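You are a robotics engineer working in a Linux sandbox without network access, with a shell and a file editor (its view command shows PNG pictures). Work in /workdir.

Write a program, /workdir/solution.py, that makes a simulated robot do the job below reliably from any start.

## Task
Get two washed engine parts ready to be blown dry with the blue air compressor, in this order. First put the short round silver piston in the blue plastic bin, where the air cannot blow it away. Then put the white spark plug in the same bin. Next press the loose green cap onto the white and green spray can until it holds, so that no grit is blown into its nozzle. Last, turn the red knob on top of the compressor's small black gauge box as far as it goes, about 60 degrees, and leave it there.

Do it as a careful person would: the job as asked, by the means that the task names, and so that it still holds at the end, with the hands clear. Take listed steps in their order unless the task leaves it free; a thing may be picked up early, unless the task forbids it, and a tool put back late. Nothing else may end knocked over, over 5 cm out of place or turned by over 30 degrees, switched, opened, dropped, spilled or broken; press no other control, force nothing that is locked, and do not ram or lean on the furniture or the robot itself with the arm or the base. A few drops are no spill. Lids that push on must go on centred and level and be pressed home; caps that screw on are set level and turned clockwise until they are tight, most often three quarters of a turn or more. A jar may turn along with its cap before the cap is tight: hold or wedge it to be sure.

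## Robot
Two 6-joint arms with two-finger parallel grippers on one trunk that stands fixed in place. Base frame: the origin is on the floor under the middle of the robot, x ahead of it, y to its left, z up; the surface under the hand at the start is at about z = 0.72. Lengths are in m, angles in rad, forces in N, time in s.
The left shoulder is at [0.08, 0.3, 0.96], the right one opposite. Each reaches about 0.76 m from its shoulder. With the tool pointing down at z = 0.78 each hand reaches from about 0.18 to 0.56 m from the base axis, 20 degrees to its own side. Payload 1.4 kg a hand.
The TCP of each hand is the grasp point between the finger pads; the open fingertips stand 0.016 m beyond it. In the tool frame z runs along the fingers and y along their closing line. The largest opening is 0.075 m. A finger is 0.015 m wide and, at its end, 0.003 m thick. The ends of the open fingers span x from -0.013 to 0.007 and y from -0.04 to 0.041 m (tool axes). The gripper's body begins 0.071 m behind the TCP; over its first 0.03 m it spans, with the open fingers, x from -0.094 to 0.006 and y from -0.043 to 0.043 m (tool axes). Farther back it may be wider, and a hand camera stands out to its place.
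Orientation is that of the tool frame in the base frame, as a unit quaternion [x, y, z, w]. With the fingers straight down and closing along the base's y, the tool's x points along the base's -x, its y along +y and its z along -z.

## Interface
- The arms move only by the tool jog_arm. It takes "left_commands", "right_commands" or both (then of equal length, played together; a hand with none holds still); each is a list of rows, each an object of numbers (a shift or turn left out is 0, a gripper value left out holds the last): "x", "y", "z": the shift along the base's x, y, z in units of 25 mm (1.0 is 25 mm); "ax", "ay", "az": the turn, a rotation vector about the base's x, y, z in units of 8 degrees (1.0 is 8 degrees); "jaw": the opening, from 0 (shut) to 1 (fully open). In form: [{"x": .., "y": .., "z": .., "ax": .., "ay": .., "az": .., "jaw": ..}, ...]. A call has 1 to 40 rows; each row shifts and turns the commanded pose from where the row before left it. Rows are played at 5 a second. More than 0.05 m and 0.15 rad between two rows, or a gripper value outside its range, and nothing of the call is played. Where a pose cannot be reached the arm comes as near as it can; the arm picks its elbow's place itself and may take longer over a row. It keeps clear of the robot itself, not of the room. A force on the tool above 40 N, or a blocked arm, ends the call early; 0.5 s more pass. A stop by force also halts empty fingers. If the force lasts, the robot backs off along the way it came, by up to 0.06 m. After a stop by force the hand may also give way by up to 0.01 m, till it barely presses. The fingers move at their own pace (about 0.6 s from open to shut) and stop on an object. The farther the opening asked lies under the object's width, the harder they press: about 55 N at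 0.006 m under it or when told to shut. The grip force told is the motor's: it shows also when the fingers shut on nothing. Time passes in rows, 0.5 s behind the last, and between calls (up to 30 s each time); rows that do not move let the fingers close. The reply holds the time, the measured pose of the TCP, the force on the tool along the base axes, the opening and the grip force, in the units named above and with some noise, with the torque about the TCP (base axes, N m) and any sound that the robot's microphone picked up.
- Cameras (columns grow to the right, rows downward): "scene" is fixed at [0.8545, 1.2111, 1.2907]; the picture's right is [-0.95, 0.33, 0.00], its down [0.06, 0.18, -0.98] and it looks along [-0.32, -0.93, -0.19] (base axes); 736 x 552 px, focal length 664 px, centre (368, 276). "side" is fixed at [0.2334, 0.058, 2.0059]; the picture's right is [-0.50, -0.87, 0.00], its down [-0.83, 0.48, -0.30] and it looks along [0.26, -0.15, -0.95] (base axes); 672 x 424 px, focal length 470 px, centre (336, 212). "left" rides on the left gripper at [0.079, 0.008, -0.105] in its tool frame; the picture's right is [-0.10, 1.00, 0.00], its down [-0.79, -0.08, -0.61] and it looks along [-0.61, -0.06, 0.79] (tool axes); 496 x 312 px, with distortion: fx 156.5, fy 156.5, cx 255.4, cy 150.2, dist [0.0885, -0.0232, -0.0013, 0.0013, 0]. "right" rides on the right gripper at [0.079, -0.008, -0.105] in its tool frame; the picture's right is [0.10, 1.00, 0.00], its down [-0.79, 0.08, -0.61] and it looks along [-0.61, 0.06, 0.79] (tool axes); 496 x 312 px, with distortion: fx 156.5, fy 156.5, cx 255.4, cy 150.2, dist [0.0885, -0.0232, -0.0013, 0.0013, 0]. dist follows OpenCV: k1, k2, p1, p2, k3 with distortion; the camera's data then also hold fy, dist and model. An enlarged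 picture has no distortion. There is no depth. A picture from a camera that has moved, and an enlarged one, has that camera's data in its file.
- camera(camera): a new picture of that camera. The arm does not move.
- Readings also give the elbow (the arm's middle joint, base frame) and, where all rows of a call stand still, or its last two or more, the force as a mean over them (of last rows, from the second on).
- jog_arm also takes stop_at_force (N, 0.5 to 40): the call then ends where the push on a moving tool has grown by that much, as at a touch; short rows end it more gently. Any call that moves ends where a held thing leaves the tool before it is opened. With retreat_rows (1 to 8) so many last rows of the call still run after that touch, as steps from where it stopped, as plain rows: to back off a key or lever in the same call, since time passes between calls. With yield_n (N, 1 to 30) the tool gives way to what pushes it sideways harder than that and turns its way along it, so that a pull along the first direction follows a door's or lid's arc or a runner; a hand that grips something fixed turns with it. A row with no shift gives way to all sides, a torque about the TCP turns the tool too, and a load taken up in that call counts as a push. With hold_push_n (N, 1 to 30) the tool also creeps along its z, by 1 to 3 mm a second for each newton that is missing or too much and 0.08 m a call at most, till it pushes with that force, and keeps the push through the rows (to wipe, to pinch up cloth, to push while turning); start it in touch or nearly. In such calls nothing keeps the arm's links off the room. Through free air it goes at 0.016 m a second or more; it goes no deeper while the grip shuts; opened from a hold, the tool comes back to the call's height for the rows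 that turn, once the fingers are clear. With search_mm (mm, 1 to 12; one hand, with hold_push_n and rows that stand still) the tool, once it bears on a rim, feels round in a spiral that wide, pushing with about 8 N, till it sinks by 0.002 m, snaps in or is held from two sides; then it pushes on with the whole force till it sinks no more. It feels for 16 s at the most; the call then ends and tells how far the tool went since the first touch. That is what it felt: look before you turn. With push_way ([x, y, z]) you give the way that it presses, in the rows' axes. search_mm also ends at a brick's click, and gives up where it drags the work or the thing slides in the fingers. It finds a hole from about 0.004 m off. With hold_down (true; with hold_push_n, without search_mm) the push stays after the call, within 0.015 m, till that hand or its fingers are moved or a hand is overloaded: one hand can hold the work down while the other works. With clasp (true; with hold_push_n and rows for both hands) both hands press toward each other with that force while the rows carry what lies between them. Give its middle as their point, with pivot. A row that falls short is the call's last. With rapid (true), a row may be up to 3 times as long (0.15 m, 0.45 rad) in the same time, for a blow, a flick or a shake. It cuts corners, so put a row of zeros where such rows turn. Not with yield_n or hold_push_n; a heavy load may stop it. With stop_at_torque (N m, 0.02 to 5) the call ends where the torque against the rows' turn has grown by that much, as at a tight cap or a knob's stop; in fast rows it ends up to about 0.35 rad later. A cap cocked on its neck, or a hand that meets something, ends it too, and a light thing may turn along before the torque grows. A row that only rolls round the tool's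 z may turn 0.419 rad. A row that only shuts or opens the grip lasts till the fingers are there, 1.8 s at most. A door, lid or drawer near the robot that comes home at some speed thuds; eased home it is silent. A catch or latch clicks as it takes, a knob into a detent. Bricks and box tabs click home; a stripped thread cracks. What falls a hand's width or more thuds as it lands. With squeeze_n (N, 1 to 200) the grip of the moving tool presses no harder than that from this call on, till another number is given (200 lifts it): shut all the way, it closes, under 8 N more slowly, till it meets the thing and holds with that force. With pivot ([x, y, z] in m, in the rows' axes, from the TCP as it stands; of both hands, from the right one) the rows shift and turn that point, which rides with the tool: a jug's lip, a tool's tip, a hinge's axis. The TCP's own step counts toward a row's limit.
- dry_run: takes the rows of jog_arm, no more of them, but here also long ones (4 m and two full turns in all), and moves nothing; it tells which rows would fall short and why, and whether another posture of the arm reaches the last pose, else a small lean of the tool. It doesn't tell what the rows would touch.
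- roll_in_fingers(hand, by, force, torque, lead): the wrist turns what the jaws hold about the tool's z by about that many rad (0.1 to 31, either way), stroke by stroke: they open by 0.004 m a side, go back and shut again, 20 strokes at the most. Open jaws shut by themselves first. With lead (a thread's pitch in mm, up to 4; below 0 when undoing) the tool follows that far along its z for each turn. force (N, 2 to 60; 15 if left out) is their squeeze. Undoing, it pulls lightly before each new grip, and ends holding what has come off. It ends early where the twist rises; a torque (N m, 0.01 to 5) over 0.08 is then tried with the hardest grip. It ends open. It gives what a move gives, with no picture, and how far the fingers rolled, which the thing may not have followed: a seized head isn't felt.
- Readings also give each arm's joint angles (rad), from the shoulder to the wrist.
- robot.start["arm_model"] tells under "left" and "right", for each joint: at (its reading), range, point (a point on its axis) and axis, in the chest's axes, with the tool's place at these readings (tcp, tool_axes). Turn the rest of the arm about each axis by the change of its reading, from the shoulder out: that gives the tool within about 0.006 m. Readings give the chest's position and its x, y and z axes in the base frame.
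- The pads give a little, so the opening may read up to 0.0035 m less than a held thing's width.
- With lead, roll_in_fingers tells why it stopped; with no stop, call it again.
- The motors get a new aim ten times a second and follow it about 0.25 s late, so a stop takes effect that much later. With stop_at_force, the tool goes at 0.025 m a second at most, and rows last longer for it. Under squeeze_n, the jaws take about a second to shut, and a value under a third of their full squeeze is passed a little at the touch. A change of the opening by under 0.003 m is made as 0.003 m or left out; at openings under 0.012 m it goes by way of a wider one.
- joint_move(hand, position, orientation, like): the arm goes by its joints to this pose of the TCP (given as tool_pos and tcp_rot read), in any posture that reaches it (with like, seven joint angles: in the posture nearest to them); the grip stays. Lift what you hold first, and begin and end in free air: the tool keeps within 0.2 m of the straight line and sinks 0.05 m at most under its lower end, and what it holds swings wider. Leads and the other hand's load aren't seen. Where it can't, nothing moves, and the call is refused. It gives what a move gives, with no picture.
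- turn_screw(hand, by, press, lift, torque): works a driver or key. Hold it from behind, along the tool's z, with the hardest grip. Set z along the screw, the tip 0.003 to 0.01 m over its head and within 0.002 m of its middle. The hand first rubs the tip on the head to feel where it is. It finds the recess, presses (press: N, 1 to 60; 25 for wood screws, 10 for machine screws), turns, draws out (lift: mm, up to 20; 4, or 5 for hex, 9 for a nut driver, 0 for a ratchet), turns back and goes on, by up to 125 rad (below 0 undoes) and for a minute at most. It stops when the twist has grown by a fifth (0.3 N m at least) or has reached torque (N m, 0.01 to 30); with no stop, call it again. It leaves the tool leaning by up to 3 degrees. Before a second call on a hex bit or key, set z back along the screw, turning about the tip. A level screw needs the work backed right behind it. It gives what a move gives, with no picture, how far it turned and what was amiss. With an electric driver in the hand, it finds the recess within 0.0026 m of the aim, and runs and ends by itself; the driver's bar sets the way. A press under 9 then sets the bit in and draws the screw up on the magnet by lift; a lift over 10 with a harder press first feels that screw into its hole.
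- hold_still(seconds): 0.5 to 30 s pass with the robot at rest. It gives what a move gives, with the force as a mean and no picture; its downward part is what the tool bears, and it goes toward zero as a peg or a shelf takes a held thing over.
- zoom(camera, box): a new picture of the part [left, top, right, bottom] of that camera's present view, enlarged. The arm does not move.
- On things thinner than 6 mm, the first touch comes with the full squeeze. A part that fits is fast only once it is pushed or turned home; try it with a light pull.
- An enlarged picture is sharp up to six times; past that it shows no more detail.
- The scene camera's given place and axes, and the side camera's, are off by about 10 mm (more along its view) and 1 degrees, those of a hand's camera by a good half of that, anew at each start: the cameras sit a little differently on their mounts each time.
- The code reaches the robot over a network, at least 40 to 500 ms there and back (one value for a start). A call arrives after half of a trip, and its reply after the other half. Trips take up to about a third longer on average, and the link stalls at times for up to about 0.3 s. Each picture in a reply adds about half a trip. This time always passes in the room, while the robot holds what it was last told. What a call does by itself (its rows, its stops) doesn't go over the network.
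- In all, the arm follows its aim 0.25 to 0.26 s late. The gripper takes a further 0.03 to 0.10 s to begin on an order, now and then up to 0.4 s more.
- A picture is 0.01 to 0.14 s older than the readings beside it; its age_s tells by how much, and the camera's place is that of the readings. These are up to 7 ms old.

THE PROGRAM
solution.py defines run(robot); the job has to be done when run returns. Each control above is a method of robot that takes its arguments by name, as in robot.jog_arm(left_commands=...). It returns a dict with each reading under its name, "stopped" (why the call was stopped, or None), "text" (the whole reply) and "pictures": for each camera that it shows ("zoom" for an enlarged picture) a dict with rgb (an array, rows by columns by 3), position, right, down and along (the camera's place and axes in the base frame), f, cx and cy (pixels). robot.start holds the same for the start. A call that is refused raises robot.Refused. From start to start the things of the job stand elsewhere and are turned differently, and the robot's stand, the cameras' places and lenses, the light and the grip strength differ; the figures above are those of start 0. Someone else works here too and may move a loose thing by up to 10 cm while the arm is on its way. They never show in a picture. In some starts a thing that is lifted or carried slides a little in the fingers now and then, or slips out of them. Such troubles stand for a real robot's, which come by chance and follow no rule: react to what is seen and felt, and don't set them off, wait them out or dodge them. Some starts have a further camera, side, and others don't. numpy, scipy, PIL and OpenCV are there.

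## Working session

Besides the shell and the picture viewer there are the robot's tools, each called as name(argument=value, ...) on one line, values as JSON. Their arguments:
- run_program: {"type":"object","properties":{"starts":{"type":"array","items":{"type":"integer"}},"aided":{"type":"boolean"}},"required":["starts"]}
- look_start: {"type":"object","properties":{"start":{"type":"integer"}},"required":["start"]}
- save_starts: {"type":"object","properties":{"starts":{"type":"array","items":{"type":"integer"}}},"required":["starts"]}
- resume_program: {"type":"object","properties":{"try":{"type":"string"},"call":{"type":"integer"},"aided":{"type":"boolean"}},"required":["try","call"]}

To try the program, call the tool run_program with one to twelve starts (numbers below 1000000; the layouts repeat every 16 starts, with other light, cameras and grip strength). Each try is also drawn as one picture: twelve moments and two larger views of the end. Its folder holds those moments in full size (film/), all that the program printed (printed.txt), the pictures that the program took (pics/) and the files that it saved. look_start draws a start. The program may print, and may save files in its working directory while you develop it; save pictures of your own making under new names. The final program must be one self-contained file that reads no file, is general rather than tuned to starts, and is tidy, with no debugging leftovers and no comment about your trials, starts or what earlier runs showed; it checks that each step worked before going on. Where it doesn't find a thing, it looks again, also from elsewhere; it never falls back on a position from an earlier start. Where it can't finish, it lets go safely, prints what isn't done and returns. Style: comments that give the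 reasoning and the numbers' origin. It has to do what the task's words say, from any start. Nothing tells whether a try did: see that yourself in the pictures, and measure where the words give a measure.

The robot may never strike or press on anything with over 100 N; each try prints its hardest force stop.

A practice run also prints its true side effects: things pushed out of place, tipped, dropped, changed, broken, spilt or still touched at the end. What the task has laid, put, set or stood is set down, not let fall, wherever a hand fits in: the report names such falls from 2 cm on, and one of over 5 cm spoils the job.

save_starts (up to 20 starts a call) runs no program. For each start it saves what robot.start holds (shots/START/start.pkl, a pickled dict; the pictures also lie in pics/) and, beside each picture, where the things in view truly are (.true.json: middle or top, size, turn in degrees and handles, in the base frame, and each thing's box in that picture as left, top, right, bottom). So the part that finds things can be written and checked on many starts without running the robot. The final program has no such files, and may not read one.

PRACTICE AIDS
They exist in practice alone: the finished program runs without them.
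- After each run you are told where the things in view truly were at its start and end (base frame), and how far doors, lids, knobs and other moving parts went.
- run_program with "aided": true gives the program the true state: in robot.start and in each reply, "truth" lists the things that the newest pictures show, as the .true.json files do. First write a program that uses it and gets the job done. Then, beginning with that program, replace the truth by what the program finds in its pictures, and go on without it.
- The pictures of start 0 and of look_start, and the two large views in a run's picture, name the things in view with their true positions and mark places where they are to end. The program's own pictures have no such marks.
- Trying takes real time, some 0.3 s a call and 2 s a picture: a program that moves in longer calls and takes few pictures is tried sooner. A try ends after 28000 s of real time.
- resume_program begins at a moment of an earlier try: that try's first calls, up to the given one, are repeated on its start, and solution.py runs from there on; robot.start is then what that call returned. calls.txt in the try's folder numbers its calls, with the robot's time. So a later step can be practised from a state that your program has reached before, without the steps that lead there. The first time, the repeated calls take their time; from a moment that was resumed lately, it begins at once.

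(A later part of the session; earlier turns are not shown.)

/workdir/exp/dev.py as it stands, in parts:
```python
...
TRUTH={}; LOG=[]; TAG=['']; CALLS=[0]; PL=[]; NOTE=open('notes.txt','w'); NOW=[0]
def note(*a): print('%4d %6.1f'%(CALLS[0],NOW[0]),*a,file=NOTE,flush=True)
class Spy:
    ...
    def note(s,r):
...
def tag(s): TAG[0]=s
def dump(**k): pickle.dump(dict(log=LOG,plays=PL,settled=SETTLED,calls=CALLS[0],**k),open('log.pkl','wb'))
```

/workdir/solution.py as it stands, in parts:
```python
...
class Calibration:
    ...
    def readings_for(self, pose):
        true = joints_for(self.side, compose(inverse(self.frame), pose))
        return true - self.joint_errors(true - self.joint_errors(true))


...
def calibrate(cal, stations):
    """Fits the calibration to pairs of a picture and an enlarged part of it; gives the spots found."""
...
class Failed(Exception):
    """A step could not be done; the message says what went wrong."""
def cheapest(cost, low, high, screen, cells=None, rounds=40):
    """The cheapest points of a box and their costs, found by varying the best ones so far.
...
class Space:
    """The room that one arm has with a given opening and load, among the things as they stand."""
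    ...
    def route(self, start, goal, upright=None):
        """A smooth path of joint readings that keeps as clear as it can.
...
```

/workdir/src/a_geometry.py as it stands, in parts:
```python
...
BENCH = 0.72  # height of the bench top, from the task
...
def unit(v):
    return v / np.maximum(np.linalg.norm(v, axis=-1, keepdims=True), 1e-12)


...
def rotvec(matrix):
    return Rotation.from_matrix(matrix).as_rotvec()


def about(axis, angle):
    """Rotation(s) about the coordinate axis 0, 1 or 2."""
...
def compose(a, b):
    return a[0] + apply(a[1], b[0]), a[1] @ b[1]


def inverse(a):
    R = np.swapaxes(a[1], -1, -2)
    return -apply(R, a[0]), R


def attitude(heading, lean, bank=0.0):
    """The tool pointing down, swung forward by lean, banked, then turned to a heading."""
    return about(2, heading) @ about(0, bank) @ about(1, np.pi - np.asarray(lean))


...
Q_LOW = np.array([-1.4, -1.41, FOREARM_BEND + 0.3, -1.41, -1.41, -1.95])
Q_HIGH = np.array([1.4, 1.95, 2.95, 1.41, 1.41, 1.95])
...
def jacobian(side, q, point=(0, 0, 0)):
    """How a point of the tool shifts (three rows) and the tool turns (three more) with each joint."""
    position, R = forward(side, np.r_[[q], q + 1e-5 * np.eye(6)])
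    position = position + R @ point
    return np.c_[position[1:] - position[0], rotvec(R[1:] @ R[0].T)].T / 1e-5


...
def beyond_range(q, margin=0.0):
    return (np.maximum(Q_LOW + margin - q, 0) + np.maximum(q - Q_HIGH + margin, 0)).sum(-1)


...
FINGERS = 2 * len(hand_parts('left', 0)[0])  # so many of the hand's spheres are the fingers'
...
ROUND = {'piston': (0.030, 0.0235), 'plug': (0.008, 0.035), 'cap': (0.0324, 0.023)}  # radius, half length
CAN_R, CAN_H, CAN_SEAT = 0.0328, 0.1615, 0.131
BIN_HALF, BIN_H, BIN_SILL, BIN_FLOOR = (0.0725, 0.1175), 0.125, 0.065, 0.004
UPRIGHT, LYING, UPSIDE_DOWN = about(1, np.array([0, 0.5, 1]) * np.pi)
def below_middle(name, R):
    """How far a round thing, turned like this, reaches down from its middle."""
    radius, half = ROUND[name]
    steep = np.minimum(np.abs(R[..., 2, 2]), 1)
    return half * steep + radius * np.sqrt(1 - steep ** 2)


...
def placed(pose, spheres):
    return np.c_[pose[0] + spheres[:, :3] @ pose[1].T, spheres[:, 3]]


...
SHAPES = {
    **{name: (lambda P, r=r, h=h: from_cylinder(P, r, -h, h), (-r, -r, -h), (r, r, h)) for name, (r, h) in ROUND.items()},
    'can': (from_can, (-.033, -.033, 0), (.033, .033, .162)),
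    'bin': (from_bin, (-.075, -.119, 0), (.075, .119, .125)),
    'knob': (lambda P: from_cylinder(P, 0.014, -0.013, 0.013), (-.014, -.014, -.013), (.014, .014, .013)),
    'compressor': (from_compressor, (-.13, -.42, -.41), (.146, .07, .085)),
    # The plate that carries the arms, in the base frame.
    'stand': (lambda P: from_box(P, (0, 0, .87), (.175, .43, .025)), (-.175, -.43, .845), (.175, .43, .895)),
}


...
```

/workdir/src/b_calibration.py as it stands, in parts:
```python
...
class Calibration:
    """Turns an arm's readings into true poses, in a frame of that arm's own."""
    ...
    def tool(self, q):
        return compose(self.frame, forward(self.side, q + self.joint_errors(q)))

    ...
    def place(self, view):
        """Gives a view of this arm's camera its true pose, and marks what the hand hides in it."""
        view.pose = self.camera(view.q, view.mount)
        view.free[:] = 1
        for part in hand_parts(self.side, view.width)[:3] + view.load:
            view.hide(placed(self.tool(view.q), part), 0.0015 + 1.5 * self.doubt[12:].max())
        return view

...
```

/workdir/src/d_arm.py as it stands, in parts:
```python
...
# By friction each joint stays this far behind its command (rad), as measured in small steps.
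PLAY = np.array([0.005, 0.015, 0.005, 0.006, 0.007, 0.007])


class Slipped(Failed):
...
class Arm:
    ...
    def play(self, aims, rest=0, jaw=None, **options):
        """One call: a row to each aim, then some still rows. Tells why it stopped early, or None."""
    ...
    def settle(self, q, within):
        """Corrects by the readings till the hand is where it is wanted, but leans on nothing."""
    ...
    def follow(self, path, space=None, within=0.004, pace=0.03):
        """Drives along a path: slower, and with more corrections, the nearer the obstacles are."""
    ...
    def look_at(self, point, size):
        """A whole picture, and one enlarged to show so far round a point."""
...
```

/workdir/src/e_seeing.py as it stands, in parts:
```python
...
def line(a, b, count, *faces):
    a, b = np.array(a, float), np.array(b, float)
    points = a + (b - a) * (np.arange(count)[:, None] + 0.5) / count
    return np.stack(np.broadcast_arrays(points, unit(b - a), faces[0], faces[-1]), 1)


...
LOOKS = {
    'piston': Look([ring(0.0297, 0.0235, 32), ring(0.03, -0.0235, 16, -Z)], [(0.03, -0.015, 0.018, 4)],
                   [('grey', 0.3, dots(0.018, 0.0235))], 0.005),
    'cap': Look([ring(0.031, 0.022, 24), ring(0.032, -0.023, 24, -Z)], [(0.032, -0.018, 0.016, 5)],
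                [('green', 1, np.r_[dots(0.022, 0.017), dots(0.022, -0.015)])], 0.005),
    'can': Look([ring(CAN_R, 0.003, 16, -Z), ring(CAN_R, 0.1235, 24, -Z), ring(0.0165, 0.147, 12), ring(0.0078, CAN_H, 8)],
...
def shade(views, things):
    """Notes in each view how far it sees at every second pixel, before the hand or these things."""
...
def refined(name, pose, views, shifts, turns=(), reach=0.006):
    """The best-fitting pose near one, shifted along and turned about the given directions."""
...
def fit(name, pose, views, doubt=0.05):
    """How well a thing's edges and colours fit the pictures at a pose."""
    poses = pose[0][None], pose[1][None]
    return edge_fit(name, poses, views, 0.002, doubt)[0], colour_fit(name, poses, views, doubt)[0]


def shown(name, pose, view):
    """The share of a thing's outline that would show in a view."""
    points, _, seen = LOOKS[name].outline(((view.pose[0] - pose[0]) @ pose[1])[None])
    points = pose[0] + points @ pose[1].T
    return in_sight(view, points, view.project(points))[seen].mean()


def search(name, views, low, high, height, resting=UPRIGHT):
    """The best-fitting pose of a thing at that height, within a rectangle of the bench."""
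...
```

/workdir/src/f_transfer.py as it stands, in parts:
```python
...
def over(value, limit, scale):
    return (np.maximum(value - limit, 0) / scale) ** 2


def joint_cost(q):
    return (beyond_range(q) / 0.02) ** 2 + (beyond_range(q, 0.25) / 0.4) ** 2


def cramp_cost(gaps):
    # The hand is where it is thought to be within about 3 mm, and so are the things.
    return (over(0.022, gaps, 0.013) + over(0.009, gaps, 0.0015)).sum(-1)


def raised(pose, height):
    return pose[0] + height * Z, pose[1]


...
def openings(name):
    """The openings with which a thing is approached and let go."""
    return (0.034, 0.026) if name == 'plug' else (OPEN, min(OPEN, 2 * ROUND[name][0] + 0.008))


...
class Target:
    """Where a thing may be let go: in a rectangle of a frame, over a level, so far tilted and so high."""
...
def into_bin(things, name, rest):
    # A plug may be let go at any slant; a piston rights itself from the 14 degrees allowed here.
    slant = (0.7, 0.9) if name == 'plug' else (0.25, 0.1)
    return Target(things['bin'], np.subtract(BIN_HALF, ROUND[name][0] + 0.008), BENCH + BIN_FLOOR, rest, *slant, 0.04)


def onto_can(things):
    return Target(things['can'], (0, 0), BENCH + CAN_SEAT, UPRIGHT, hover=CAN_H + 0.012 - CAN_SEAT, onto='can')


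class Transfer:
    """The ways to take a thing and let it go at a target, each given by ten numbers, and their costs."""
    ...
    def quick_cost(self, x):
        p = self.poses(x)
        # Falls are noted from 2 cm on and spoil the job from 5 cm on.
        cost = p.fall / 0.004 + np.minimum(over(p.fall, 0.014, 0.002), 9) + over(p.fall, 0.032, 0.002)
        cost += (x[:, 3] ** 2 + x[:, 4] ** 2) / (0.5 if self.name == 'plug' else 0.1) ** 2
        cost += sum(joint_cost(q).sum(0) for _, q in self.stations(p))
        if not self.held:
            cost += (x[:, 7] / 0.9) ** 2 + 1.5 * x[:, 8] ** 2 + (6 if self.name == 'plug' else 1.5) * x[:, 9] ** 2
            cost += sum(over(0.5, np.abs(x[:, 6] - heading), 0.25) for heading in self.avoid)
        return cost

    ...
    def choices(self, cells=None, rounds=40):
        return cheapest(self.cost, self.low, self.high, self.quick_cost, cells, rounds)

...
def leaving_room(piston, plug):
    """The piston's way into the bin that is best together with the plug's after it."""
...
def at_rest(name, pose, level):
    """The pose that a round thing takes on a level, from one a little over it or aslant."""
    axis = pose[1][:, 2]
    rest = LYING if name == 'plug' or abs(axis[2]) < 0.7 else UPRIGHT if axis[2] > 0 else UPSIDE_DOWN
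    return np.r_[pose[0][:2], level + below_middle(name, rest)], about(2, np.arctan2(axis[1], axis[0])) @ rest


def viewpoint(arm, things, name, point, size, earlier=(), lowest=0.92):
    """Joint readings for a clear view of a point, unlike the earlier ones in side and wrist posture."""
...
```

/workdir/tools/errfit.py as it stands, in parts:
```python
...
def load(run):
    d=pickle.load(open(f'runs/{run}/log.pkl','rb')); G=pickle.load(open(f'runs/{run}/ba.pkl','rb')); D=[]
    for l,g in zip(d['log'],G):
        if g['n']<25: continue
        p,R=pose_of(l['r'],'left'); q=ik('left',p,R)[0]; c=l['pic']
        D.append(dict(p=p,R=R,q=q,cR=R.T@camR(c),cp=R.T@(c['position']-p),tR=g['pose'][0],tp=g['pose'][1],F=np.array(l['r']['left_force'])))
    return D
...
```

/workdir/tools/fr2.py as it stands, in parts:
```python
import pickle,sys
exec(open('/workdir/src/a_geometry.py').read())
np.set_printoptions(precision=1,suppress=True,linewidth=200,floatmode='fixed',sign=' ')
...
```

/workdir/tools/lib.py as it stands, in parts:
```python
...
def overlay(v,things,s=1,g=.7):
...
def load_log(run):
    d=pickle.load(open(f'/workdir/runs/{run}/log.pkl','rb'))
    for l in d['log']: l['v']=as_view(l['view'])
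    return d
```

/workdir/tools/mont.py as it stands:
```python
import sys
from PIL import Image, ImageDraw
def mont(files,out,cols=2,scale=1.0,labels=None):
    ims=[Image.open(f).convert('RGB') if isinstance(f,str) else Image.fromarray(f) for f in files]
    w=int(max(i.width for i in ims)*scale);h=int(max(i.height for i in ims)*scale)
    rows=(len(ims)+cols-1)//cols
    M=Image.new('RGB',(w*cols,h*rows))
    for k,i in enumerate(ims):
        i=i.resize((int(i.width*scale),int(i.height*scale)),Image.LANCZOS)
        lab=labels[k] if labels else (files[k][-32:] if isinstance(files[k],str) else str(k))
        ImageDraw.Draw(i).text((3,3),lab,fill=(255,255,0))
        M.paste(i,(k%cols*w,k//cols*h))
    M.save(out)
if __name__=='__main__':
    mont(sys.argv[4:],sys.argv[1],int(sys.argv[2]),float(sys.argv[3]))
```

resume_program(try="019_start0", call=52, aided=true)

```text
start 0: the program ran to its end; ended at 167 s after 81 calls; force stops 0; side effects: none; picture: runs/020_start0/film.png
truly, at the start (base frame, m): piston middle [0.606, 0.282, 0.743], turned -158.0 degrees; parts bin middle [0.579, 0.007, 0.782], turned -165.0 degrees; spark plug middle [0.425, 0.14, 0.728], turned -90.0 degrees; chain lube can middle [0.407, 0.019, 0.801], turned -178.0 degrees; air compressor switch middle [0.522, -0.23, 1.126], turned to 0.0 degrees (shut 0.0, open 60.0); lid middle [0.43, -0.08, 0.743], turned -90.0 degrees; air compressor middle [0.53, -0.441, 1.001], turned -90.0 degrees
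truly, at the end (base frame, m): piston middle [0.606, 0.282, 0.743], turned -158.0 degrees; parts bin middle [0.579, 0.007, 0.782], turned -165.0 degrees; spark plug middle [0.425, 0.14, 0.728], turned -90.0 degrees; chain lube can middle [0.407, 0.019, 0.801], turned -178.0 degrees; air compressor switch middle [0.522, -0.23, 1.126], turned to 60.0 degrees (shut 0.0, open 60.0); air compressor middle [0.53, -0.441, 1.001], turned -90.0 degrees; small rag middle [0.848, -0.153, 0.898], its own corners [[0.787, -0.123, 0.891], [0.809, -0.197, 0.877], [0.909, -0.184, 0.909], [0.89, -0.105, 0.901]], 79% lying open; hammer middle [0.429, 0.826, 0.738], turned 113.0 degrees; lid middle [0.43, -0.08, 0.743], turned -90.0 degrees
truly, parts that move: air compressor switch turns from 0 (shut) to 60 (open) degrees: 0 at the start, 0 to 60 on the way, 60 at the end
headings [  6. -38.]
shift [ 5.716  1.519 -6.293] [0.687 0.974] yaw -4.275347774468973
width 0.0263 16.4 off [-0.783 -2.447  1.475]
  h 0 hand -0.4 knob 5.5 w 0.0263 F [-6.44, -2.4, -0.14] M [0.11, -0.14, 0.18]  [-0. -2.  1.]
  h -6 hand -6.4 knob 11.4 w 0.0263 F [-6.24, -2.09, 0.02] M [0.05, -0.13, 0.14]  [-1. -2.  1.]
  h -12 hand -12.3 knob 17.5 w 0.0263 F [-5.48, -2.94, 0.3] M [0.06, -0.1, 0.05]  [-0. -2.  1.]
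  h -18 hand -18.5 knob 23.7 w 0.0263 F [-4.88, -2.99, 0.05] M [0.12, -0.11, 0.07]  [-0. -2.  1.]
  h -24 hand -24.6 knob 29.9 w 0.0263 F [-6.03, -3.79, 0.14] M [0.13, -0.16, 0.15]  [-0. -2.  2.]
  h -30 hand -30.4 knob 35.5 w 0.0263 F [-5.57, -3.6, -0.05] M [0.1, -0.1, 0.07]  [-0. -2.  2.]
  h -36 hand -36.5 knob 41.7 w 0.0263 F [-5.81, -4.03, -0.29] M [0.09, -0.09, 0.07]  [ 0. -2.  2.]
after 41.7
headings [  6. -38.]
shift [ 4.152 -2.009 -1.354] [0.76  0.988] yaw -40.827645690452904
width 0.0265 16.3 off [-0.442 -1.87  -0.166]
  h 0 hand 0.1 knob 48.2 w 0.0265 F [-7.46, -2.26, 0.25] M [0.04, -0.13, 0.09]  [-0. -1. -0.]
  h -6 hand -5.8 knob 54.1 w 0.0265 F [-4.46, -1.87, -0.17] M [0.0, -0.06, 0.05]  [-1. -1. -0.]
  h -12 hand -11.8 knob 60.0 w 0.0265 F [-5.23, -3.01, 0.47] M [0.1, -0.12, 0.21] click [-1. -1. -0.]
  h -18 hand -18.4 knob 60.0 w 0.0261 F [-5.27, -3.34, 0.13] M [0.11, -0.12, 0.13]  [ 1. -2.  0.]
  h -24 hand -24.4 knob 60.0 w 0.0259 F [-5.12, -4.65, 0.15] M [0.09, 0.06, 0.21]  [ 1. -3.  1.]
  h -30 hand -30.8 knob 60.0 w 0.0256 F [-4.71, -5.5, 0.0] M [0.09, -0.17, 0.16]  [ 3. -4.  1.]
  h -36 hand -36.9 knob 60.0 w 0.0254 F [-3.08, -5.19, 0.45] M [0.02, 0.09, 0.27]  [ 3. -5.  1.]
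after 60.0
```

```bash
cd /workdir && export OMP_NUM_THREADS=1 OPENBLAS_NUM_THREADS=1
cat > tools/tmp1.py <<'E'
from lib import *
ims=[]
for r in ('015_start1','015_start2','015_start5','015_start12'):
    d=load_log(r); cal=Calibration('left'); cal.__dict__.update(d['cal']); Lg=d['log']
    for name in('piston','cap'):
      for tg in('lift','carry'):
        l=[l for l in Lg if l['tag']==f'{name} held {tg}']; V=[x['v'] for x in l]; T=cal.tool(V[0].q); load=V[0].load[0]
        c=load[:,:3].mean(0); n=len(load)//3; ax=unit(load[-n:,:3].mean(0)-c); held=(c,np.stack([np.cross(Y,ax),Y,ax],-1))
        for v in V: v.load=[]; cal.place(v)
        shade(V,{}); P0=compose(T,held)
        P=refined(name,P0,V,T[1].T,[T[1][:,1]],.012); h=compose(inverse(T),P)
        print(r,name,tg,((h[0]-held[0])*1e3).round(1),'turn %.1f'%np.degrees(rotvec(h[1]@held[1].T)[1]),np.array(fit(name,P0,V)).round(2),np.array(fit(name,P,V)).round(2),'shown %.2f'%shown(name,P,V[1]),'true tilt',l[0]['truth'][name]['tilt'],'est %.1f'%np.degrees(np.arccos(P[1][2,2])),'dz %.1f'%((P[0][2]-l[0]['truth'][name]['centre'][2])*1e3))
        if tg=='carry': ims.append(overlay(V[0],{name:P,'bin':d['W']['bin'],'can':d['W']['can']})); ims.append(overlay(V[1],{name:P,'can':d['W']['can']}))
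mont(ims,'/tmp/k.png',4,.85)
E
cd tools && python tmp1.py
```

```text
015_start1 piston lift [-3.7  0.9  1.5] turn -0.9 [0.39 0.29] [0.81 0.29] shown 0.54 true tilt 0 est 0.8 dz 2.3
015_start1 piston carry [-7.  -0.5  9.7] turn -5.0 [0.44 0.28] [0.85 0.28] shown 0.61 true tilt 8 est 12.4 dz 1.2
015_start1 cap lift [-0.8  1.7  8.2] turn 13.5 [0.46 0.94] [0.62 0.97] shown 0.66 true tilt 0 est 13.7 dz -6.4
015_start1 cap carry [-0.8 -0.7 -0.7] turn -0.4 [0.48 0.94] [0.71 0.95] shown 0.57 true tilt 0 est 0.2 dz 0.5
015_start2 piston lift [-11.7  -0.8  15.6] turn -3.9 [0.73 0.29] [0.7  0.29] shown 0.68 true tilt 0 est 3.6 dz -6.0
015_start2 piston carry [-8.3 11.1 -0.6] turn 15.4 [0.2 0. ] [0.5 0. ] shown 0.72 true tilt 12 est 6.6 dz 5.7
015_start2 cap lift [ 3.   0.4 16.5] turn 16.5 [0.59 0.62] [0.67 0.98] shown 0.70 true tilt 0 est 16.7 dz -15.7
015_start2 cap carry [-0.9 -0.4  9.4] turn 11.9 [0.58 0.71] [0.46 0.96] shown 0.61 true tilt 0 est 11.6 dz -7.8
015_start5 piston lift [-1.6 -0.7 -2.2] turn -0.6 [0.3  0.29] [0.89 0.29] shown 0.68 true tilt 0 est 0.7 dz 3.9
015_start5 piston carry [ 14.8 -16.6 -11.1] turn 13.9 [-0.07  0.  ] [0.09 0.  ] shown 0.79 true tilt 5 est 18.9 dz -3.8
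015_start5 cap lift [-1.2 -1.   1.9] turn -1.3 [0.78 0.81] [0.75 0.86] shown 0.65 true tilt 1 est 0.3 dz -0.1
015_start5 cap carry [-1.2 -0.4  2.8] turn 1.0 [0.5  0.91] [0.55 0.93] shown 0.63 true tilt 0 est 0.9 dz -1.5
015_start12 piston lift [-4.3 -1.2  8.1] turn -0.0 [0.44 0.29] [0.81 0.29] shown 0.68 true tilt 1 est 0.6 dz -0.5
015_start12 piston carry [-5.5  5.7  1. ] turn -9.5 [0.48 0.29] [0.71 0.29] shown 0.63 true tilt 10 est 18.5 dz 3.9
015_start12 cap lift [-3.2 -2.  -3. ] turn -12.9 [0.81 0.97] [0.87 0.97] shown 0.62 true tilt 1 est 13.1 dz 0.8
015_start12 cap carry [ 4.2  0.1 -2.9] turn 10.0 [0.86 0.97] [0.94 0.97] shown 0.62 true tilt 1 est 9.8 dz 3.9
```

View /tmp/k.png

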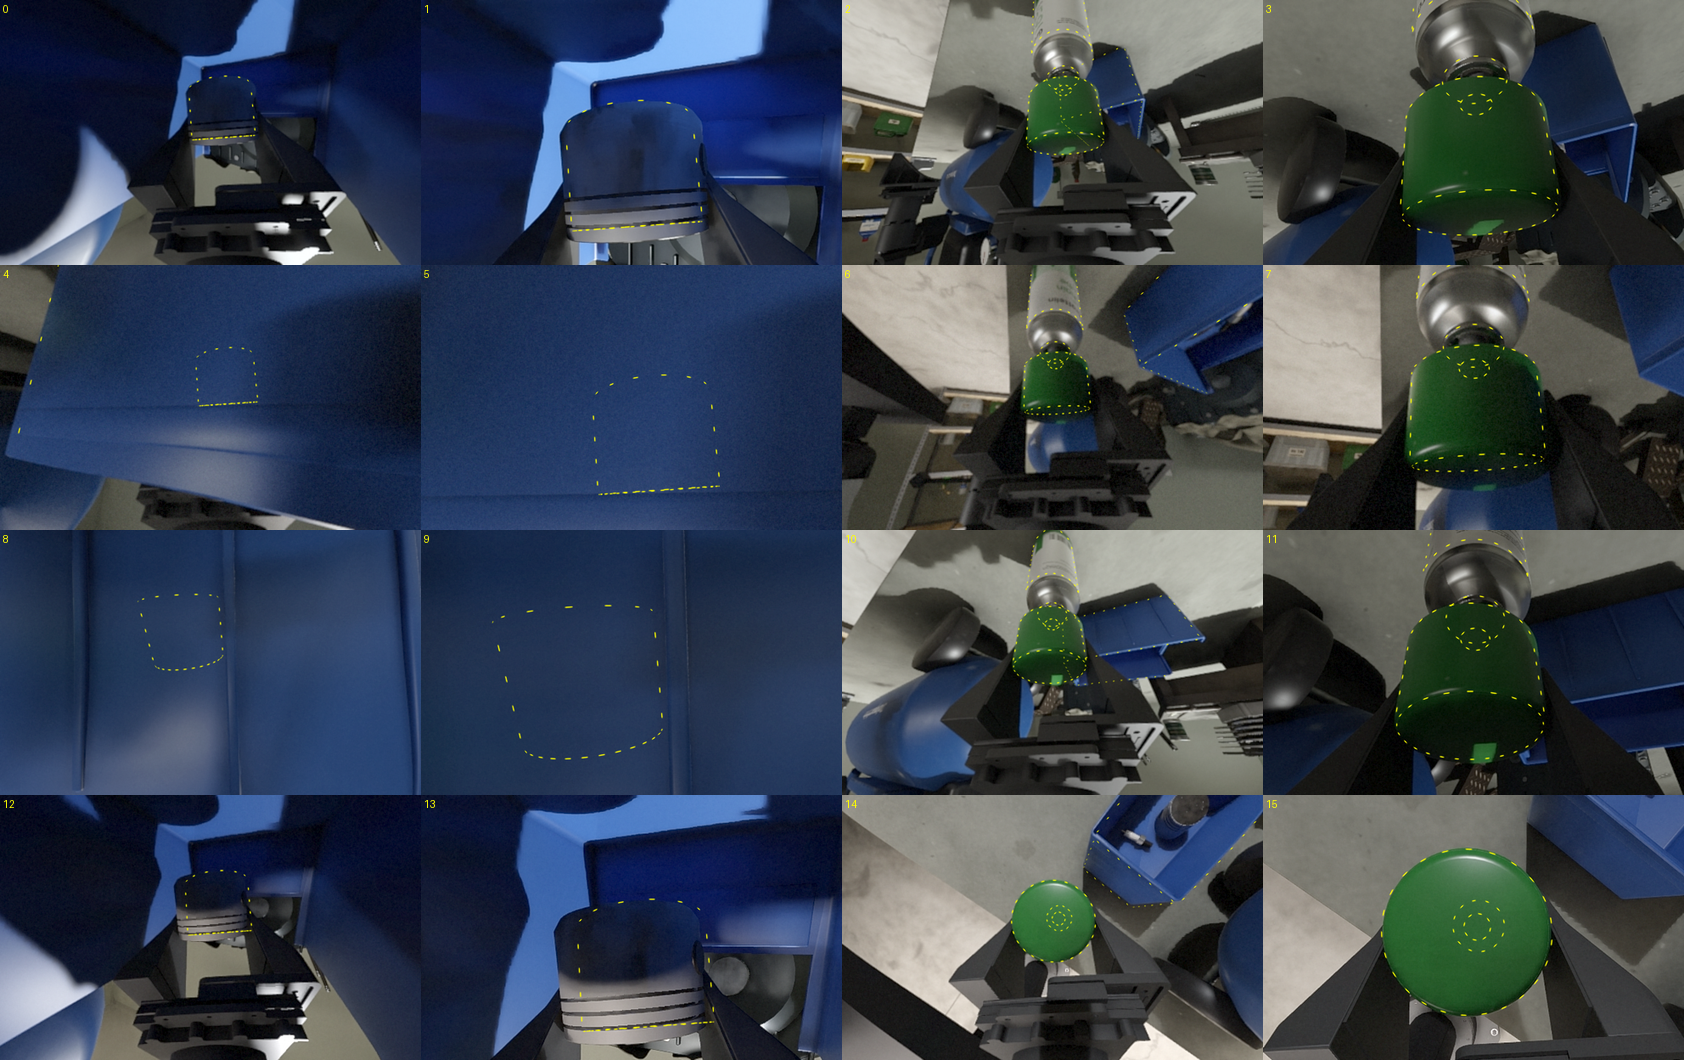

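```bash
cd /workdir && python - <<'E'
import json,glob
for s in (0,8,3):
    seen={}
    for f in glob.glob(f'shots/{s}/pics/*.true.json'):
        for t in json.load(open(f))['things']: seen[t['name']]=t
    print(s,[(n,t['centre'],t.get('size'),t.get('yaw')) for n,t in seen.items() if n in('low wooden stool','T-handle scraper','cylinder head','small rag','air compressor switch')], [n for n in seen])
E
cat > src/g_job.py <<'E'


# ---------------------------------------------------------------- the job

# Poses (x, y, z, heading, lean, bank) from which the left hand surveys the bench. They lie well
# over anything on it and put each wrist joint through much of its range, as calibration needs.
SURVEY = [(.38, .42, .97, 0, 5, 0), (.47, .45, .98, -40, 15, 5), (.54, .34, .98, -70, 10, 25), (.50, .30, .96, 35, 15, -20),
          (.42, .26, 1.02, -10, 10, 0), (.57, .22, 1.0, -30, 35, 0), (.52, .16, 1.0, 35, 30, 0), (.45, .11, .98, -75, 10, 10),
          (.32, .12, 1.0, -15, 5, 0), (.34, .24, 1.1, -35, 45, 0), (.40, .14, 1.16, -70, 65, 0), (.52, .2, 1.14, -70, 55, 30)]
WORK_AREA = (0.2, -0.22), (0.8, 0.62)            # the part of the bench that the left arm can reach
LOOSE = 'bin', 'can', 'cap', 'piston', 'plug'    # big before small: what is found hides what lies behind it
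KNOB_HEIGHT = BENCH + 0.406
ASIDE = np.array([0.7, 0.1, 1.7, 1.1, 0, 0])     # the left arm's joints when it is out of the way
SQUEEZE = {'piston': 30, 'plug': 30, 'cap': 15}  # N; the thin cap gives under more


def others(things, *names):
    return {name: pose for name, pose in things.items() if name not in names}


def middle(name, pose):
    return pose[0] + pose[1] @ np.add(*SHAPES[name][1:]) / 2


def go(arm, things, q, within=0.01, upright=None):
    space = Space(arm, things, arm.opening, arm.load)
    arm.follow(space.route(arm.q, q, upright), space, within)


def station(arm):
    """A picture for calibration, with the part enlarged that lies ahead of the fingers."""
    arm.play([], rest=1)
    whole = arm.look()
    return whole, arm.look(np.tile(whole.size, 2) * (0.25, 0, 0.75, 0.5))


def calibrated(arm, things, stations, point):
    """Calibrates an arm, with more pictures of a point on the bench till it is sure; gives the views."""
    for _ in range(4):
        if len(stations) >= 9:
            spots = level(arm.cal, *calibrate(arm.cal, stations))
            if spots >= 40 and arm.cal.doubt[12:].max() < 0.004:
                return [arm.cal.place(view) for pair in stations for view in pair]
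        for _ in range(max(3, 9 - len(stations))):
            go(arm, things, viewpoint(arm, things, None, point, -1, [whole.q for whole, _ in stations], 0.94))
            stations.append(station(arm))
    raise Failed('the %s hand could not be calibrated' % arm.side)


class Job:
    def __init__(self, robot):
        self.left, self.right = Arm(robot, 'left'), Arm(robot, 'right')
        self.left.other, self.right.other = self.right, self.left
        self.things = {}     # where everything stands, in the left arm's frame
        self.held = None     # name and pose in the hand of what the left hand holds
        self.changes = 0     # counts the things found moved; a plan is good while it stays the same

    # ------------------------------------------------------------ knowing where things are

    def survey(self):
        arm, stations = self.left, []
        position, R = arm.pose
        arm.follow(arm.line((np.r_[position[:2], max(position[2], 0.96)], R)), within=0.01)
        for *position, heading, lean, bank in SURVEY:
            q = arm.cal.readings_for((np.array(position), attitude(*np.radians([heading, lean, bank]))))
            arm.follow(np.linspace(arm.q, q, 8), within=0.01)
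            stations.append(station(arm))
        views = calibrated(arm, {}, stations, np.array([0.45, 0.3, BENCH]))
        arm.margin = 0.0
        for name in LOOSE:
            shade(views, self.things)
            self.things[name] = best_of(name, views, *WORK_AREA)
        # What lies farther out than the job's things has not been looked at, so the hands keep out.
        self.things['beyond'] = X * (max(pose[0][0] for pose in self.things.values()) + 0.14), np.eye(3)
        # The survey sees the knob only from afar, so it takes closer looks to place the compressor.
        knob, earlier = search('knob', views, (0.3, -0.45), (0.8, 0.05), KNOB_HEIGHT), []
        while len(earlier) < 2 or not fits('knob', knob, views[-4:]):
            if len(earlier) == 5:
                raise Failed("the compressor's knob was not found")
            self.things['compressor'] = knob[0], np.eye(3)
            earlier.append(viewpoint(arm, self.things, 'compressor', knob[0], 0.02, earlier))
            go(arm, self.things, earlier[-1])
            views += arm.look_at(knob[0], 0.06)
            shade(views, {})
            knob = search('knob', views, knob[0][:2] - 0.08, knob[0][:2] + 0.08, KNOB_HEIGHT)
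        self.things['compressor'] = knob[0], np.eye(3)

    def in_bin(self, name):
        local = compose(inverse(self.things['bin']), self.things[name])[0]
        return name != 'bin' and (np.abs(local[:2]) < BIN_HALF).all()

    def update(self, name, views, area=None):
        """Sets a thing's pose by these views, searching round it if need be. Tells whether it showed."""
        shade(views, others(self.things, name, 'beyond'))
        old = self.things[name]
        pose = refined(name, old, views, [X, Y], [Z] if name == 'bin' or abs(old[1][2, 2]) < 0.7 else ())
        if not fits(name, pose, views):
            # Someone may have moved it by 0.1 m.
            pose = best_of(name, views, *(area or (old[0][:2] - 0.13, old[0][:2] + 0.13)))
            if not fits(name, pose, views):
                return False
        self.things[name] = pose
        turn = np.linalg.norm(np.cross(old[1][:, 2], pose[1][:, 2])) + 2 * (name == 'bin') * np.linalg.norm(old[1] - pose[1])
        self.changes += bool(np.linalg.norm(pose[0] - old[0]) > 0.012 or turn > 0.2)
        return True

    def look(self, name):
        """Looks at a thing from where the hand is, and checks what else is in full view."""
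        views = self.left.look_at(middle(name, self.things[name]), 0.015 + 0.5 * np.ptp(SHAPES[name][1:], axis=0).max())
        for other in LOOSE:
            if other != name and other in self.things:
                shade(views, others(self.things, other, 'beyond'))
                if shown(other, self.things[other], views[0]) > 0.7 and not fits(other, self.things[other], views):
                    self.update(other, views)
        return self.update(name, views)

    def find(self, name):
        """Gets a good look at a thing from above: from several sides if need be, then all over the bench."""
        arm, earlier = self.left, []
        for attempt in range(7):
            if attempt == 4:
                views = []
                for *position, heading, lean, bank in SURVEY:
                    go(arm, self.things, arm.cal.readings_for((np.array(position), attitude(*np.radians([heading, lean, bank])))))
                    views += station(arm)
                self.update(name, views, WORK_AREA)
            earlier.append(viewpoint(arm, self.things, name, middle(name, self.things[name]), 0.035, earlier[-2:]))
            go(arm, self.things, earlier[-1])
            changes = self.changes
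            if self.look(name):
                if self.changes == changes:
                    return
                earlier = []
        raise Failed('the %s was not found' % name)

    # ------------------------------------------------------------ carrying

    def target(self, name):
        if name == 'cap':
            return onto_can(self.things)
        pose = compose(self.left.pose, self.held[1]) if self.held else self.things[name]
        return into_bin(self.things, name, at_rest(name, pose, BENCH)[1] if name == 'piston' else LYING)

    def transfer(self, name):
        return Transfer(self.left, self.things, name, self.target(name), self.held and self.held[1])

    def best_way(self, name):
        transfer = self.transfer(name)
        if name == 'piston':
            return leaving_room(transfer, Transfer(self.left, others(self.things, name), 'plug', into_bin(self.things, 'plug', LYING)))
        return transfer.choices((0.02, 0.02, 1.0), 60 if name == 'plug' else 20)[0][0]

    def take(self, name):
        """Grasps a thing and lifts it off. Gives the way to set it down, or None if it has to begin anew."""
        arm = self.left
        x, changes = self.best_way(name), self.changes
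        transfer = self.transfer(name)
        arm.play([], rest=1, jaw=openings(name)[0], squeeze_n=200)
        go(arm, self.things, arm.cal.readings_for(raised(transfer.plan(x).grasp, transfer.lift)), 0.002)
        if not self.look(name) or self.changes != changes:
            return None
        plan = self.transfer(name).plan(x)
        arm.settle(arm.cal.readings_for(raised(plan.grasp, transfer.lift)), 0.002)
        arm.follow(arm.line(plan.grasp), within=0.0015, pace=0.01)
        arm.play([], rest=2, jaw=0, squeeze_n=SQUEEZE[name])
        # The pads give by up to 3.5 mm; the plug is 10 to 18.5 mm thick.
        least, most = (0.006, 0.021) if name == 'plug' else 2 * ROUND[name][0] + np.array([-0.007, 0.003])
        if not least < arm.width < most:
            self.let_go(name, transfer.lift)
            return None
        position, R = compose(inverse(arm.pose), compose(plan.grasp, plan.held))
        self.held = name, (position * (1, 0, 1), R)  # the fingers have centred it
        arm.load, arm.least_width = placed(self.held[1], transfer.body), least
        del self.things[name]
        arm.follow(arm.line(raised(arm.pose, 0.015)), within=0.01, pace=0.01)
        return x

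    def put(self, name, x):
        """Carries the held thing to its place and sets it down."""
        arm, held = self.left, self.held[1]
        place = 'can' if name == 'cap' else 'bin'
        upright = None if name == 'plug' or abs(compose(arm.pose, held)[1][2, 2]) < 0.7 else held[1][:, 2]
        for _ in range(4):
            # Once in the bin the camera sees only its wall, so the last look is from over the rim.
            transfer, changes = self.transfer(name), self.changes
            over_it = raised(transfer.plan(x).release, transfer.target.hover if name == 'cap' else 0.15)
            go(arm, self.things, np.clip(arm.cal.readings_for(over_it), Q_LOW, Q_HIGH), 0.005, upright)
            if not self.look(place):
                self.find(place)
            if self.changes == changes:
                break
            x = self.best_way(name)
        transfer = self.transfer(name)
        self.set_down(transfer.plan(x), transfer.target, upright)

    def set_down(self, plan, target, upright=None):
        arm, name = self.left, self.held[0]
        go(arm, self.things, arm.cal.readings_for(raised(plan.release, target.hover)), 0.002, upright)
        arm.follow(arm.line(raised(plan.release, -0.001)), within=0.002, pace=0.008)
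        self.things[name] = at_rest(name, plan.thing, target.level)
        self.let_go(name, 0.025 if name == 'plug' else 0.05)

    def let_go(self, name, rise):
        arm = self.left
        self.held = arm.load = None
        arm.play([], rest=2, jaw=openings(name)[1], squeeze_n=200)
        arm.follow(arm.line(raised(arm.pose, rise)), within=0.004, pace=0.008)

    def carry(self, name, arrived):
        """Takes a thing to its place, again if it is lost on the way, till it is seen to have arrived."""
        for _ in range(8):
            self.find(name)
            if arrived():
                return
            try:
                x = self.take(name)
                if x is not None:
                    self.put(name, x)
            except Slipped:
                pose = compose(self.left.pose, self.held[1])
                self.things[name] = at_rest(name, pose, BENCH)
                self.let_go(name, 0.03)
        raise Failed('the %s did not get to its place' % name)

    # ------------------------------------------------------------ the cap

    def on_can(self):
        off = self.things['cap'][0] - self.things['can'][0]
        return np.linalg.norm(off[:2]) < 0.01 and off[2] > CAN_SEAT

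    def cap_can(self):
        arm, since = self.left, len(self.left.sounds)
        for _ in range(4):
            self.carry('cap', self.on_can)
            # The cap sinks by only 1 mm as it takes, so the proof is its snap.
            if any('snap' in sound for sound in arm.sounds[since:]):
                return
            self.press()
        raise Failed('the cap did not snap on')

    def press(self):
        """Presses on the middle of the cap with the fingertips, harder by degrees, till it snaps."""
        arm, tip = self.left, np.array([0.008, 0, 0.016])  # with the hand leaning, this corner touches
        arm.play([], rest=1, jaw=0.012)
        space = Space(arm, others(self.things, 'can', 'cap'), arm.opening)

        def touching(x, height=0.0):
            R = attitude(x[..., 0], x[..., 1])
            return self.things['cap'][0] + (ROUND['cap'][1] + height) * Z - R @ tip, R

        def quick(x):
            q = np.array([arm.cal.readings_for(touching(x, h)) for h in (0, 0.02)])
            return joint_cost(q).sum(0) + ((x[:, 1] - 0.2) / 0.2) ** 2 + (q[0, :, 4] / 0.1) ** 2 + q[0, :, 5] ** 2

        x = cheapest(lambda x: quick(x) + cramp_cost(space.gaps(arm.cal.readings_for(touching(x))).min(-1)),
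                     (-np.pi, 0.2), (np.pi, 1.0), quick, rounds=8)[0][0]
        changes = self.changes
        go(arm, self.things, arm.cal.readings_for(touching(x, 0.02)), 0.002)
        if not self.look('cap') or self.changes != changes:
            return
        arm.follow(arm.line(touching(x, 0.004)), within=0.002, pace=0.006)
        arm.run([arm.cal.readings_for(touching(x, -0.003))], rest=2)
        # Just aiming deeper would push sideways, too, and tip the can: the wrist is much softer
        # across the tool than along it. So each joint is wound up by its share of a plumb force.
        start, touch, since = arm.aim, compose(arm.pose, (tip, np.eye(3)))[0], len(arm.sounds)
        newton = -jacobian(arm.side, arm.q, tip)[2] / STIFFNESS
        for force in range(4, 36, 4):  # a push fit takes up to about 25 N
            stopped = arm.play(np.linspace(arm.aim, start + force * newton, 4)[1:], rest=2)
            drift = np.linalg.norm(compose(arm.pose, (tip, np.eye(3)))[0] - touch)
            if stopped or drift > 0.009 or any('snap' in sound for sound in arm.sounds[since:]):
                break
        if not stopped:
            arm.play(np.linspace(arm.aim, start, 7)[1:], rest=1)
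        arm.follow(arm.line(touching(x, 0.03)), within=0.005, pace=0.01)

    # ------------------------------------------------------------ the knob

    def turn_knob(self):
        """The right hand takes the knob by its round foot and swings about it, stroke by stroke."""
        arm, things = self.right, dict(self.things)
        go(self.left, things, ASIDE)
        # The hand may start within 1 cm of the tank, so it first backs straight off.
        position, R = arm.pose
        back = np.clip(arm.line((position - 0.05 * X, R)), np.minimum(Q_LOW, arm.q), np.maximum(Q_HIGH, arm.q))
        arm.follow(back, within=0.01, pace=0.01)
        calibrated(arm, things, [], (things['bin'][0] + things['can'][0]) / 2 + (0, 0.05, 0.03))
        arm.play([], rest=1, jaw=0.05)
        first, turned = self.see_knob(things), 0.0
        arm.margin = 0.0
        # A light grip slips at the knob's stop and so cannot force it; a stiff knob gets a firmer one.
        for squeeze in (15, 15, 20, 30, 45, 60):
            swung, before = self.stroke(things, squeeze), turned
            turned = (first - self.see_knob(things) + 1) % np.pi - 1
            # It is at its stop if it has come about 60 degrees and has not kept up with the hand.
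            if turned > np.radians(52) and turned - before < swung - np.radians(10):
                return
        raise Failed('the knob went only %.0f degrees' % np.degrees(turned))

    def see_knob(self, things):
        """Looks at the knob from two sides or more, sets its place and gives the angle of its ridge."""
        arm, earlier, views = self.right, [], []
        for _ in range(5):
            place = things['compressor'][0]
            earlier.append(viewpoint(arm, things, None if 'knob' not in things else 'knob', place + 0.03 * Z, 0, earlier))
            go(arm, things, earlier[-1])
            views += arm.look_at(place, 0.05)
            shade(views, {})
            knob = search('knob', views, place[:2] - 0.06, place[:2] + 0.06, place[2])
            knob = refined('knob', knob, views, np.eye(3), [Z], 0.008)
            if len(earlier) > 1 and fits('knob', knob, views):
                things['knob'], things['compressor'] = knob, (knob[0], np.eye(3))
                return np.arctan2(knob[1][1, 0], knob[1][0, 0])
        raise Failed('the right hand did not find the knob')

    def stroke(self, things, squeeze):
        """One clockwise swing about the knob; gives how far the hand went while it held it."""
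        arm = self.right

        def gripping(heading, height=0.0):
            # The knob is too high to be taken from above. Leaning by 66 degrees, the fingertips'
            # lower corners go 9 mm past its axis and 3.5 mm over the gauge box.
            R = attitude(heading, 1.15)
            corner = things['knob'][0] + about(2, heading) @ (0.009, 0, height - 0.0085)
            return arm.cal.readings_for((corner - R @ (0.008, 0, 0.016), R))

        headings = np.radians(np.arange(30, -60, -2.0))
        gaps = Space(arm, others(things, 'knob'), arm.opening).gaps(gripping(headings))[..., FINGERS:].min((1, 2))
        free = (gaps > 0.018) & (beyond_range(gripping(headings)) + beyond_range(gripping(headings, 0.03)) == 0)
        headings = headings[free][:22]
        if len(headings) < 8:
            raise Failed('there is no room to turn the knob')
        # Looks from both ends of the swing place the knob best for this posture of the arm.
        views = []
        for heading in headings[[-1, 0]]:
            go(arm, things, gripping(heading, 0.03), 0.003)
            views += arm.look_at(things['knob'][0], 0.04)
        shade(views, {})
        knob = refined('knob', things['knob'], views, np.eye(3), [Z], 0.01)
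        if fits('knob', knob, views):
            things['knob'] = knob
        arm.follow(np.linspace(arm.q, gripping(headings[0]), 4), within=0.002, pace=0.01)
        arm.play([], rest=2, jaw=0, squeeze_n=squeeze)
        start = arm.pose[1]
        if 0.02 < arm.width < 0.032:  # the foot is 28 mm across
            path = gripping(headings[::2])
            arm.run((arm.q + path - path[0])[1:], rest=1)
        swung = -rotvec(arm.pose[1] @ start.T)[2]
        arm.play([], rest=2, jaw=0.05, squeeze_n=200)
        arm.follow(arm.line(raised(arm.pose, 0.03)), within=0.005, pace=0.01)
        return swung

    # ------------------------------------------------------------ giving up

    def put_back(self):
        """Sets down what the left hand holds, on a free part of the bench near it."""
        name, held = self.held
        pose = compose(self.left.pose, held)
        target = Target((pose[0], np.eye(3)), (0.2, 0.2), BENCH, at_rest(name, pose, BENCH)[1], 0.3, 0.1)
        transfer = Transfer(self.left, self.things, name, target, held)
        self.set_down(transfer.plan(transfer.choices()[0][0]), target)


def run(robot):
    job = Job(robot)
    steps = [('put the piston in the bin', lambda: job.carry('piston', lambda: job.in_bin('piston'))),
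             ('put the spark plug in the bin', lambda: job.carry('plug', lambda: job.in_bin('plug'))),
             ('press the cap onto the can', job.cap_can),
             ('turn the knob', job.turn_knob)]
    try:
        job.survey()
        while steps:
            steps[0][1]()
            steps.pop(0)
        print('The job is done.')
    except (Failed, robot.Refused) as trouble:
        print('Stopped, because %s. Not done: %s.' % (trouble, '; '.join(what for what, _ in steps)))
        if job.held:
            try:
                job.put_back()
            except (Failed, robot.Refused) as trouble:
                print('It could not be set down in good order: %s.' % trouble)
E
python - <<'E'
s=open('/workdir/src/e_seeing.py').read()
s=s.replace('''def shown(name''','''def fits(name, pose, views):
    """Whether the thing is there. A true fit has over 0.5 of the edges, a chance one about 0.2."""
    edges, colours = fit(name, pose, views, 0.15)
    return edges > 0.38 and colours > 0.4 * LOOKS[name].spots[0][1]


def shown(name''')
s+='''

def best_of(name, views, low, high):
    """The best-fitting pose of a loose thing on the bench; a piston or a cap may have fallen over."""
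    if name not in ROUND:
        return search(name, views, low, high, BENCH)
    found = []
    for resting in (LYING,) if name == 'plug' else (UPRIGHT, LYING):
        found.append(search(name, views, low, high, BENCH + below_middle(name, resting), resting))
        if fit(name, found[-1], views, 0.5)[0] > 0.55 and fits(name, found[-1], views):
            break
    return max(found, key=lambda pose: sum(fit(name, pose, views, 0.5)))
'''
open('/workdir/src/e_seeing.py','w').write(s)
s=open('/workdir/src/a_geometry.py').read()
s=s.replace('''(.175, .43, .895)),
''','''(.175, .43, .895)),
    'beyond': (lambda P: -P[..., 0], (0, -2, 0), (1, 2, 2)),
''')
open('/workdir/src/a_geometry.py','w').write(s)
s=open('/workdir/src/d_arm.py').read()
s=s.replace('''0.007, 0.007])
''','''0.007, 0.007])
STIFFNESS = np.array([80, 80, 80, 10, 10, 10])  # N m/rad, from the readings' lag under a known push
''')
open('/workdir/src/d_arm.py','w').write(s)
s=open('/workdir/src/f_transfer.py').read()
s=s.replace('''        cost += sum(joint_cost(q).sum(0) for _, q in self.stations(p))
        if not self.held:
            cost += (x[:, 7] / 0.9) ** 2 + ''','''        # The calibration is best where the wrist is neither swung nor rolled far.
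        cost += sum(joint_cost(q).sum(0) + (q[0, :, 4] / 0.8) ** 2 + (q[0, :, 5] / 1.6) ** 2 for _, q in self.stations(p))
        if not self.held:
            # Leaning back, the hand would hide the can behind the cap.
            cost += over(0.2, x[:, 7], 0.15) * (self.name == 'cap')
            cost += (x[:, 7] / 0.9) ** 2 + ''')
open('/workdir/src/f_transfer.py','w').write(s)
E
cat > exp/devjob.py <<'E'
def _wrap(cls,name,post=None,tagged=True):
    f=getattr(cls,name)
    def g(self,*a,**k):
        old=TAG[0]; arg=a[0] if a and isinstance(a[0],str) else ''
        if tagged: tag(name+' '+arg); note('>',name,arg)
        try: r=f(self,*a,**k)
        except Failed as e: note('   XX',name,arg,type(e).__name__,e); raise
        finally: tag(old)
        if post: post(self,r,*a,**k)
        return r
    setattr(cls,name,g)
OFF=[np.zeros(3)]
def terr(name,pose):
    t=TRUTH.get('knob' if name=='compressor' else name)
    if not t: return None
    e=(middle(name,pose) if name!='compressor' else pose[0])-t['centre']-OFF[0]
    return (e*1e3).round(0)
def after_survey(j,r):
    OFF[0]=np.r_[np.median([terr(n,j.things[n])[:2] for n in LOOSE if n in TRUTH],0)/1e3,0]; note('  offset',OFF[0]*1e3,'doubt',j.left.cal.doubt[12:]*1e3,{n:terr(n,p) for n,p in j.things.items() if n!='beyond'})
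def after_update(j,r,name,views,area=None):
    note('  update',name,r,'err',terr(name,j.things[name]),'fit',np.array(fit(name,j.things[name],views,.15)).round(2),'shown %.2f'%shown(name,j.things[name],views[0]),'up %.0f'%j.things[name][1][2,2],'ch',j.changes,TAG[0])
    if j.held: LOGH(j)
def LOGH(j):
    n=j.held[0]; P=compose(j.left.pose,j.held[1]); note('  held',n,'err',terr(n,P),'tilt %.0f true'%np.degrees(np.arccos(P[1][2,2])),TRUTH[n].get('tilt'),'w',j.left.width)
def after_best(j,x,name):
    P=j.transfer(name).plan(x); note('  plan',name,'cost %.1f fall %.0f'%(P.cost,P.fall*1e3),x.round(2))
def after_take(j,x,name):
    if j.held: j.left.look(); LOGH(j)
_lg=Job.let_go
def let_go(self,name,rise):
    if self.held and self.left.load is not None: self.left.look(); LOGH(self); note('  F',self.left.force)
    return _lg(self,name,rise)
Job.let_go=let_go
for n,p in(('survey',after_survey),('find',None),('take',after_take),('put',None),('set_down',None),('let_go',None),('press',None),('turn_knob',None),('put_back',None),
           ('see_knob',lambda j,r,*a:note('  angle %.1f'%np.degrees(r),TRUTH.get('knob',{}).get('now'))),('stroke',lambda j,r,*a:note('  swung %.1f'%np.degrees(r)))): _wrap(Job,n,p)
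_wrap(Job,'update',after_update,False); _wrap(Job,'best_way',after_best,False)
_level=level
def level(cal,*a):
    r=_level(cal,*a); note('  level',cal.side,r,(cal.doubt[12:]*1e3).round(1)); return r
JOB=[]; _init=Job.__init__
def init(self,robot): _init(self,robot); JOB.append(self)
Job.__init__=init; _main=run
def run(robot):
    try: _main(Spy(robot))
    finally: j=JOB[0]; dump(W=j.things,held=j.held,off=OFF[0],arms={a.side:(vars(a.cal),a.aim,a.slack,a.margin) for a in(j.left,j.right)})
E
cat > mk.sh <<'E'
#!/bin/bash
# mk.sh dev|final
cd /workdir
if [ "$1" = final ]; then cat src/[a-y]_*.py > solution.py; else cat src/[a-y]_*.py exp/dev.py exp/devjob.py > solution.py; fi
python -m py_compile solution.py && wc -l solution.py
E
chmod +x mk.sh; ./mk.sh dev; python -m pyflakes solution.py 2>&1 | head
```

```text
0 [('air compressor switch', [0.522, -0.23, 1.126], None, None)] ['piston', 'parts bin', 'spark plug', 'chain lube can', 'air compressor switch', 'lid', 'air compressor']
8 [('air compressor switch', [0.472, -0.18, 1.126], None, None)] ['piston', 'parts bin', 'spark plug', 'chain lube can', 'air compressor switch', 'air compressor', 'lid']
3 [('air compressor switch', [0.572, -0.13, 1.126], None, None)] ['piston', 'parts bin', 'spark plug', 'chain lube can', 'air compressor switch', 'air compressor', 'lid', 'hammer']
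1672 solution.py
python3.13: No module named pyflakes
```

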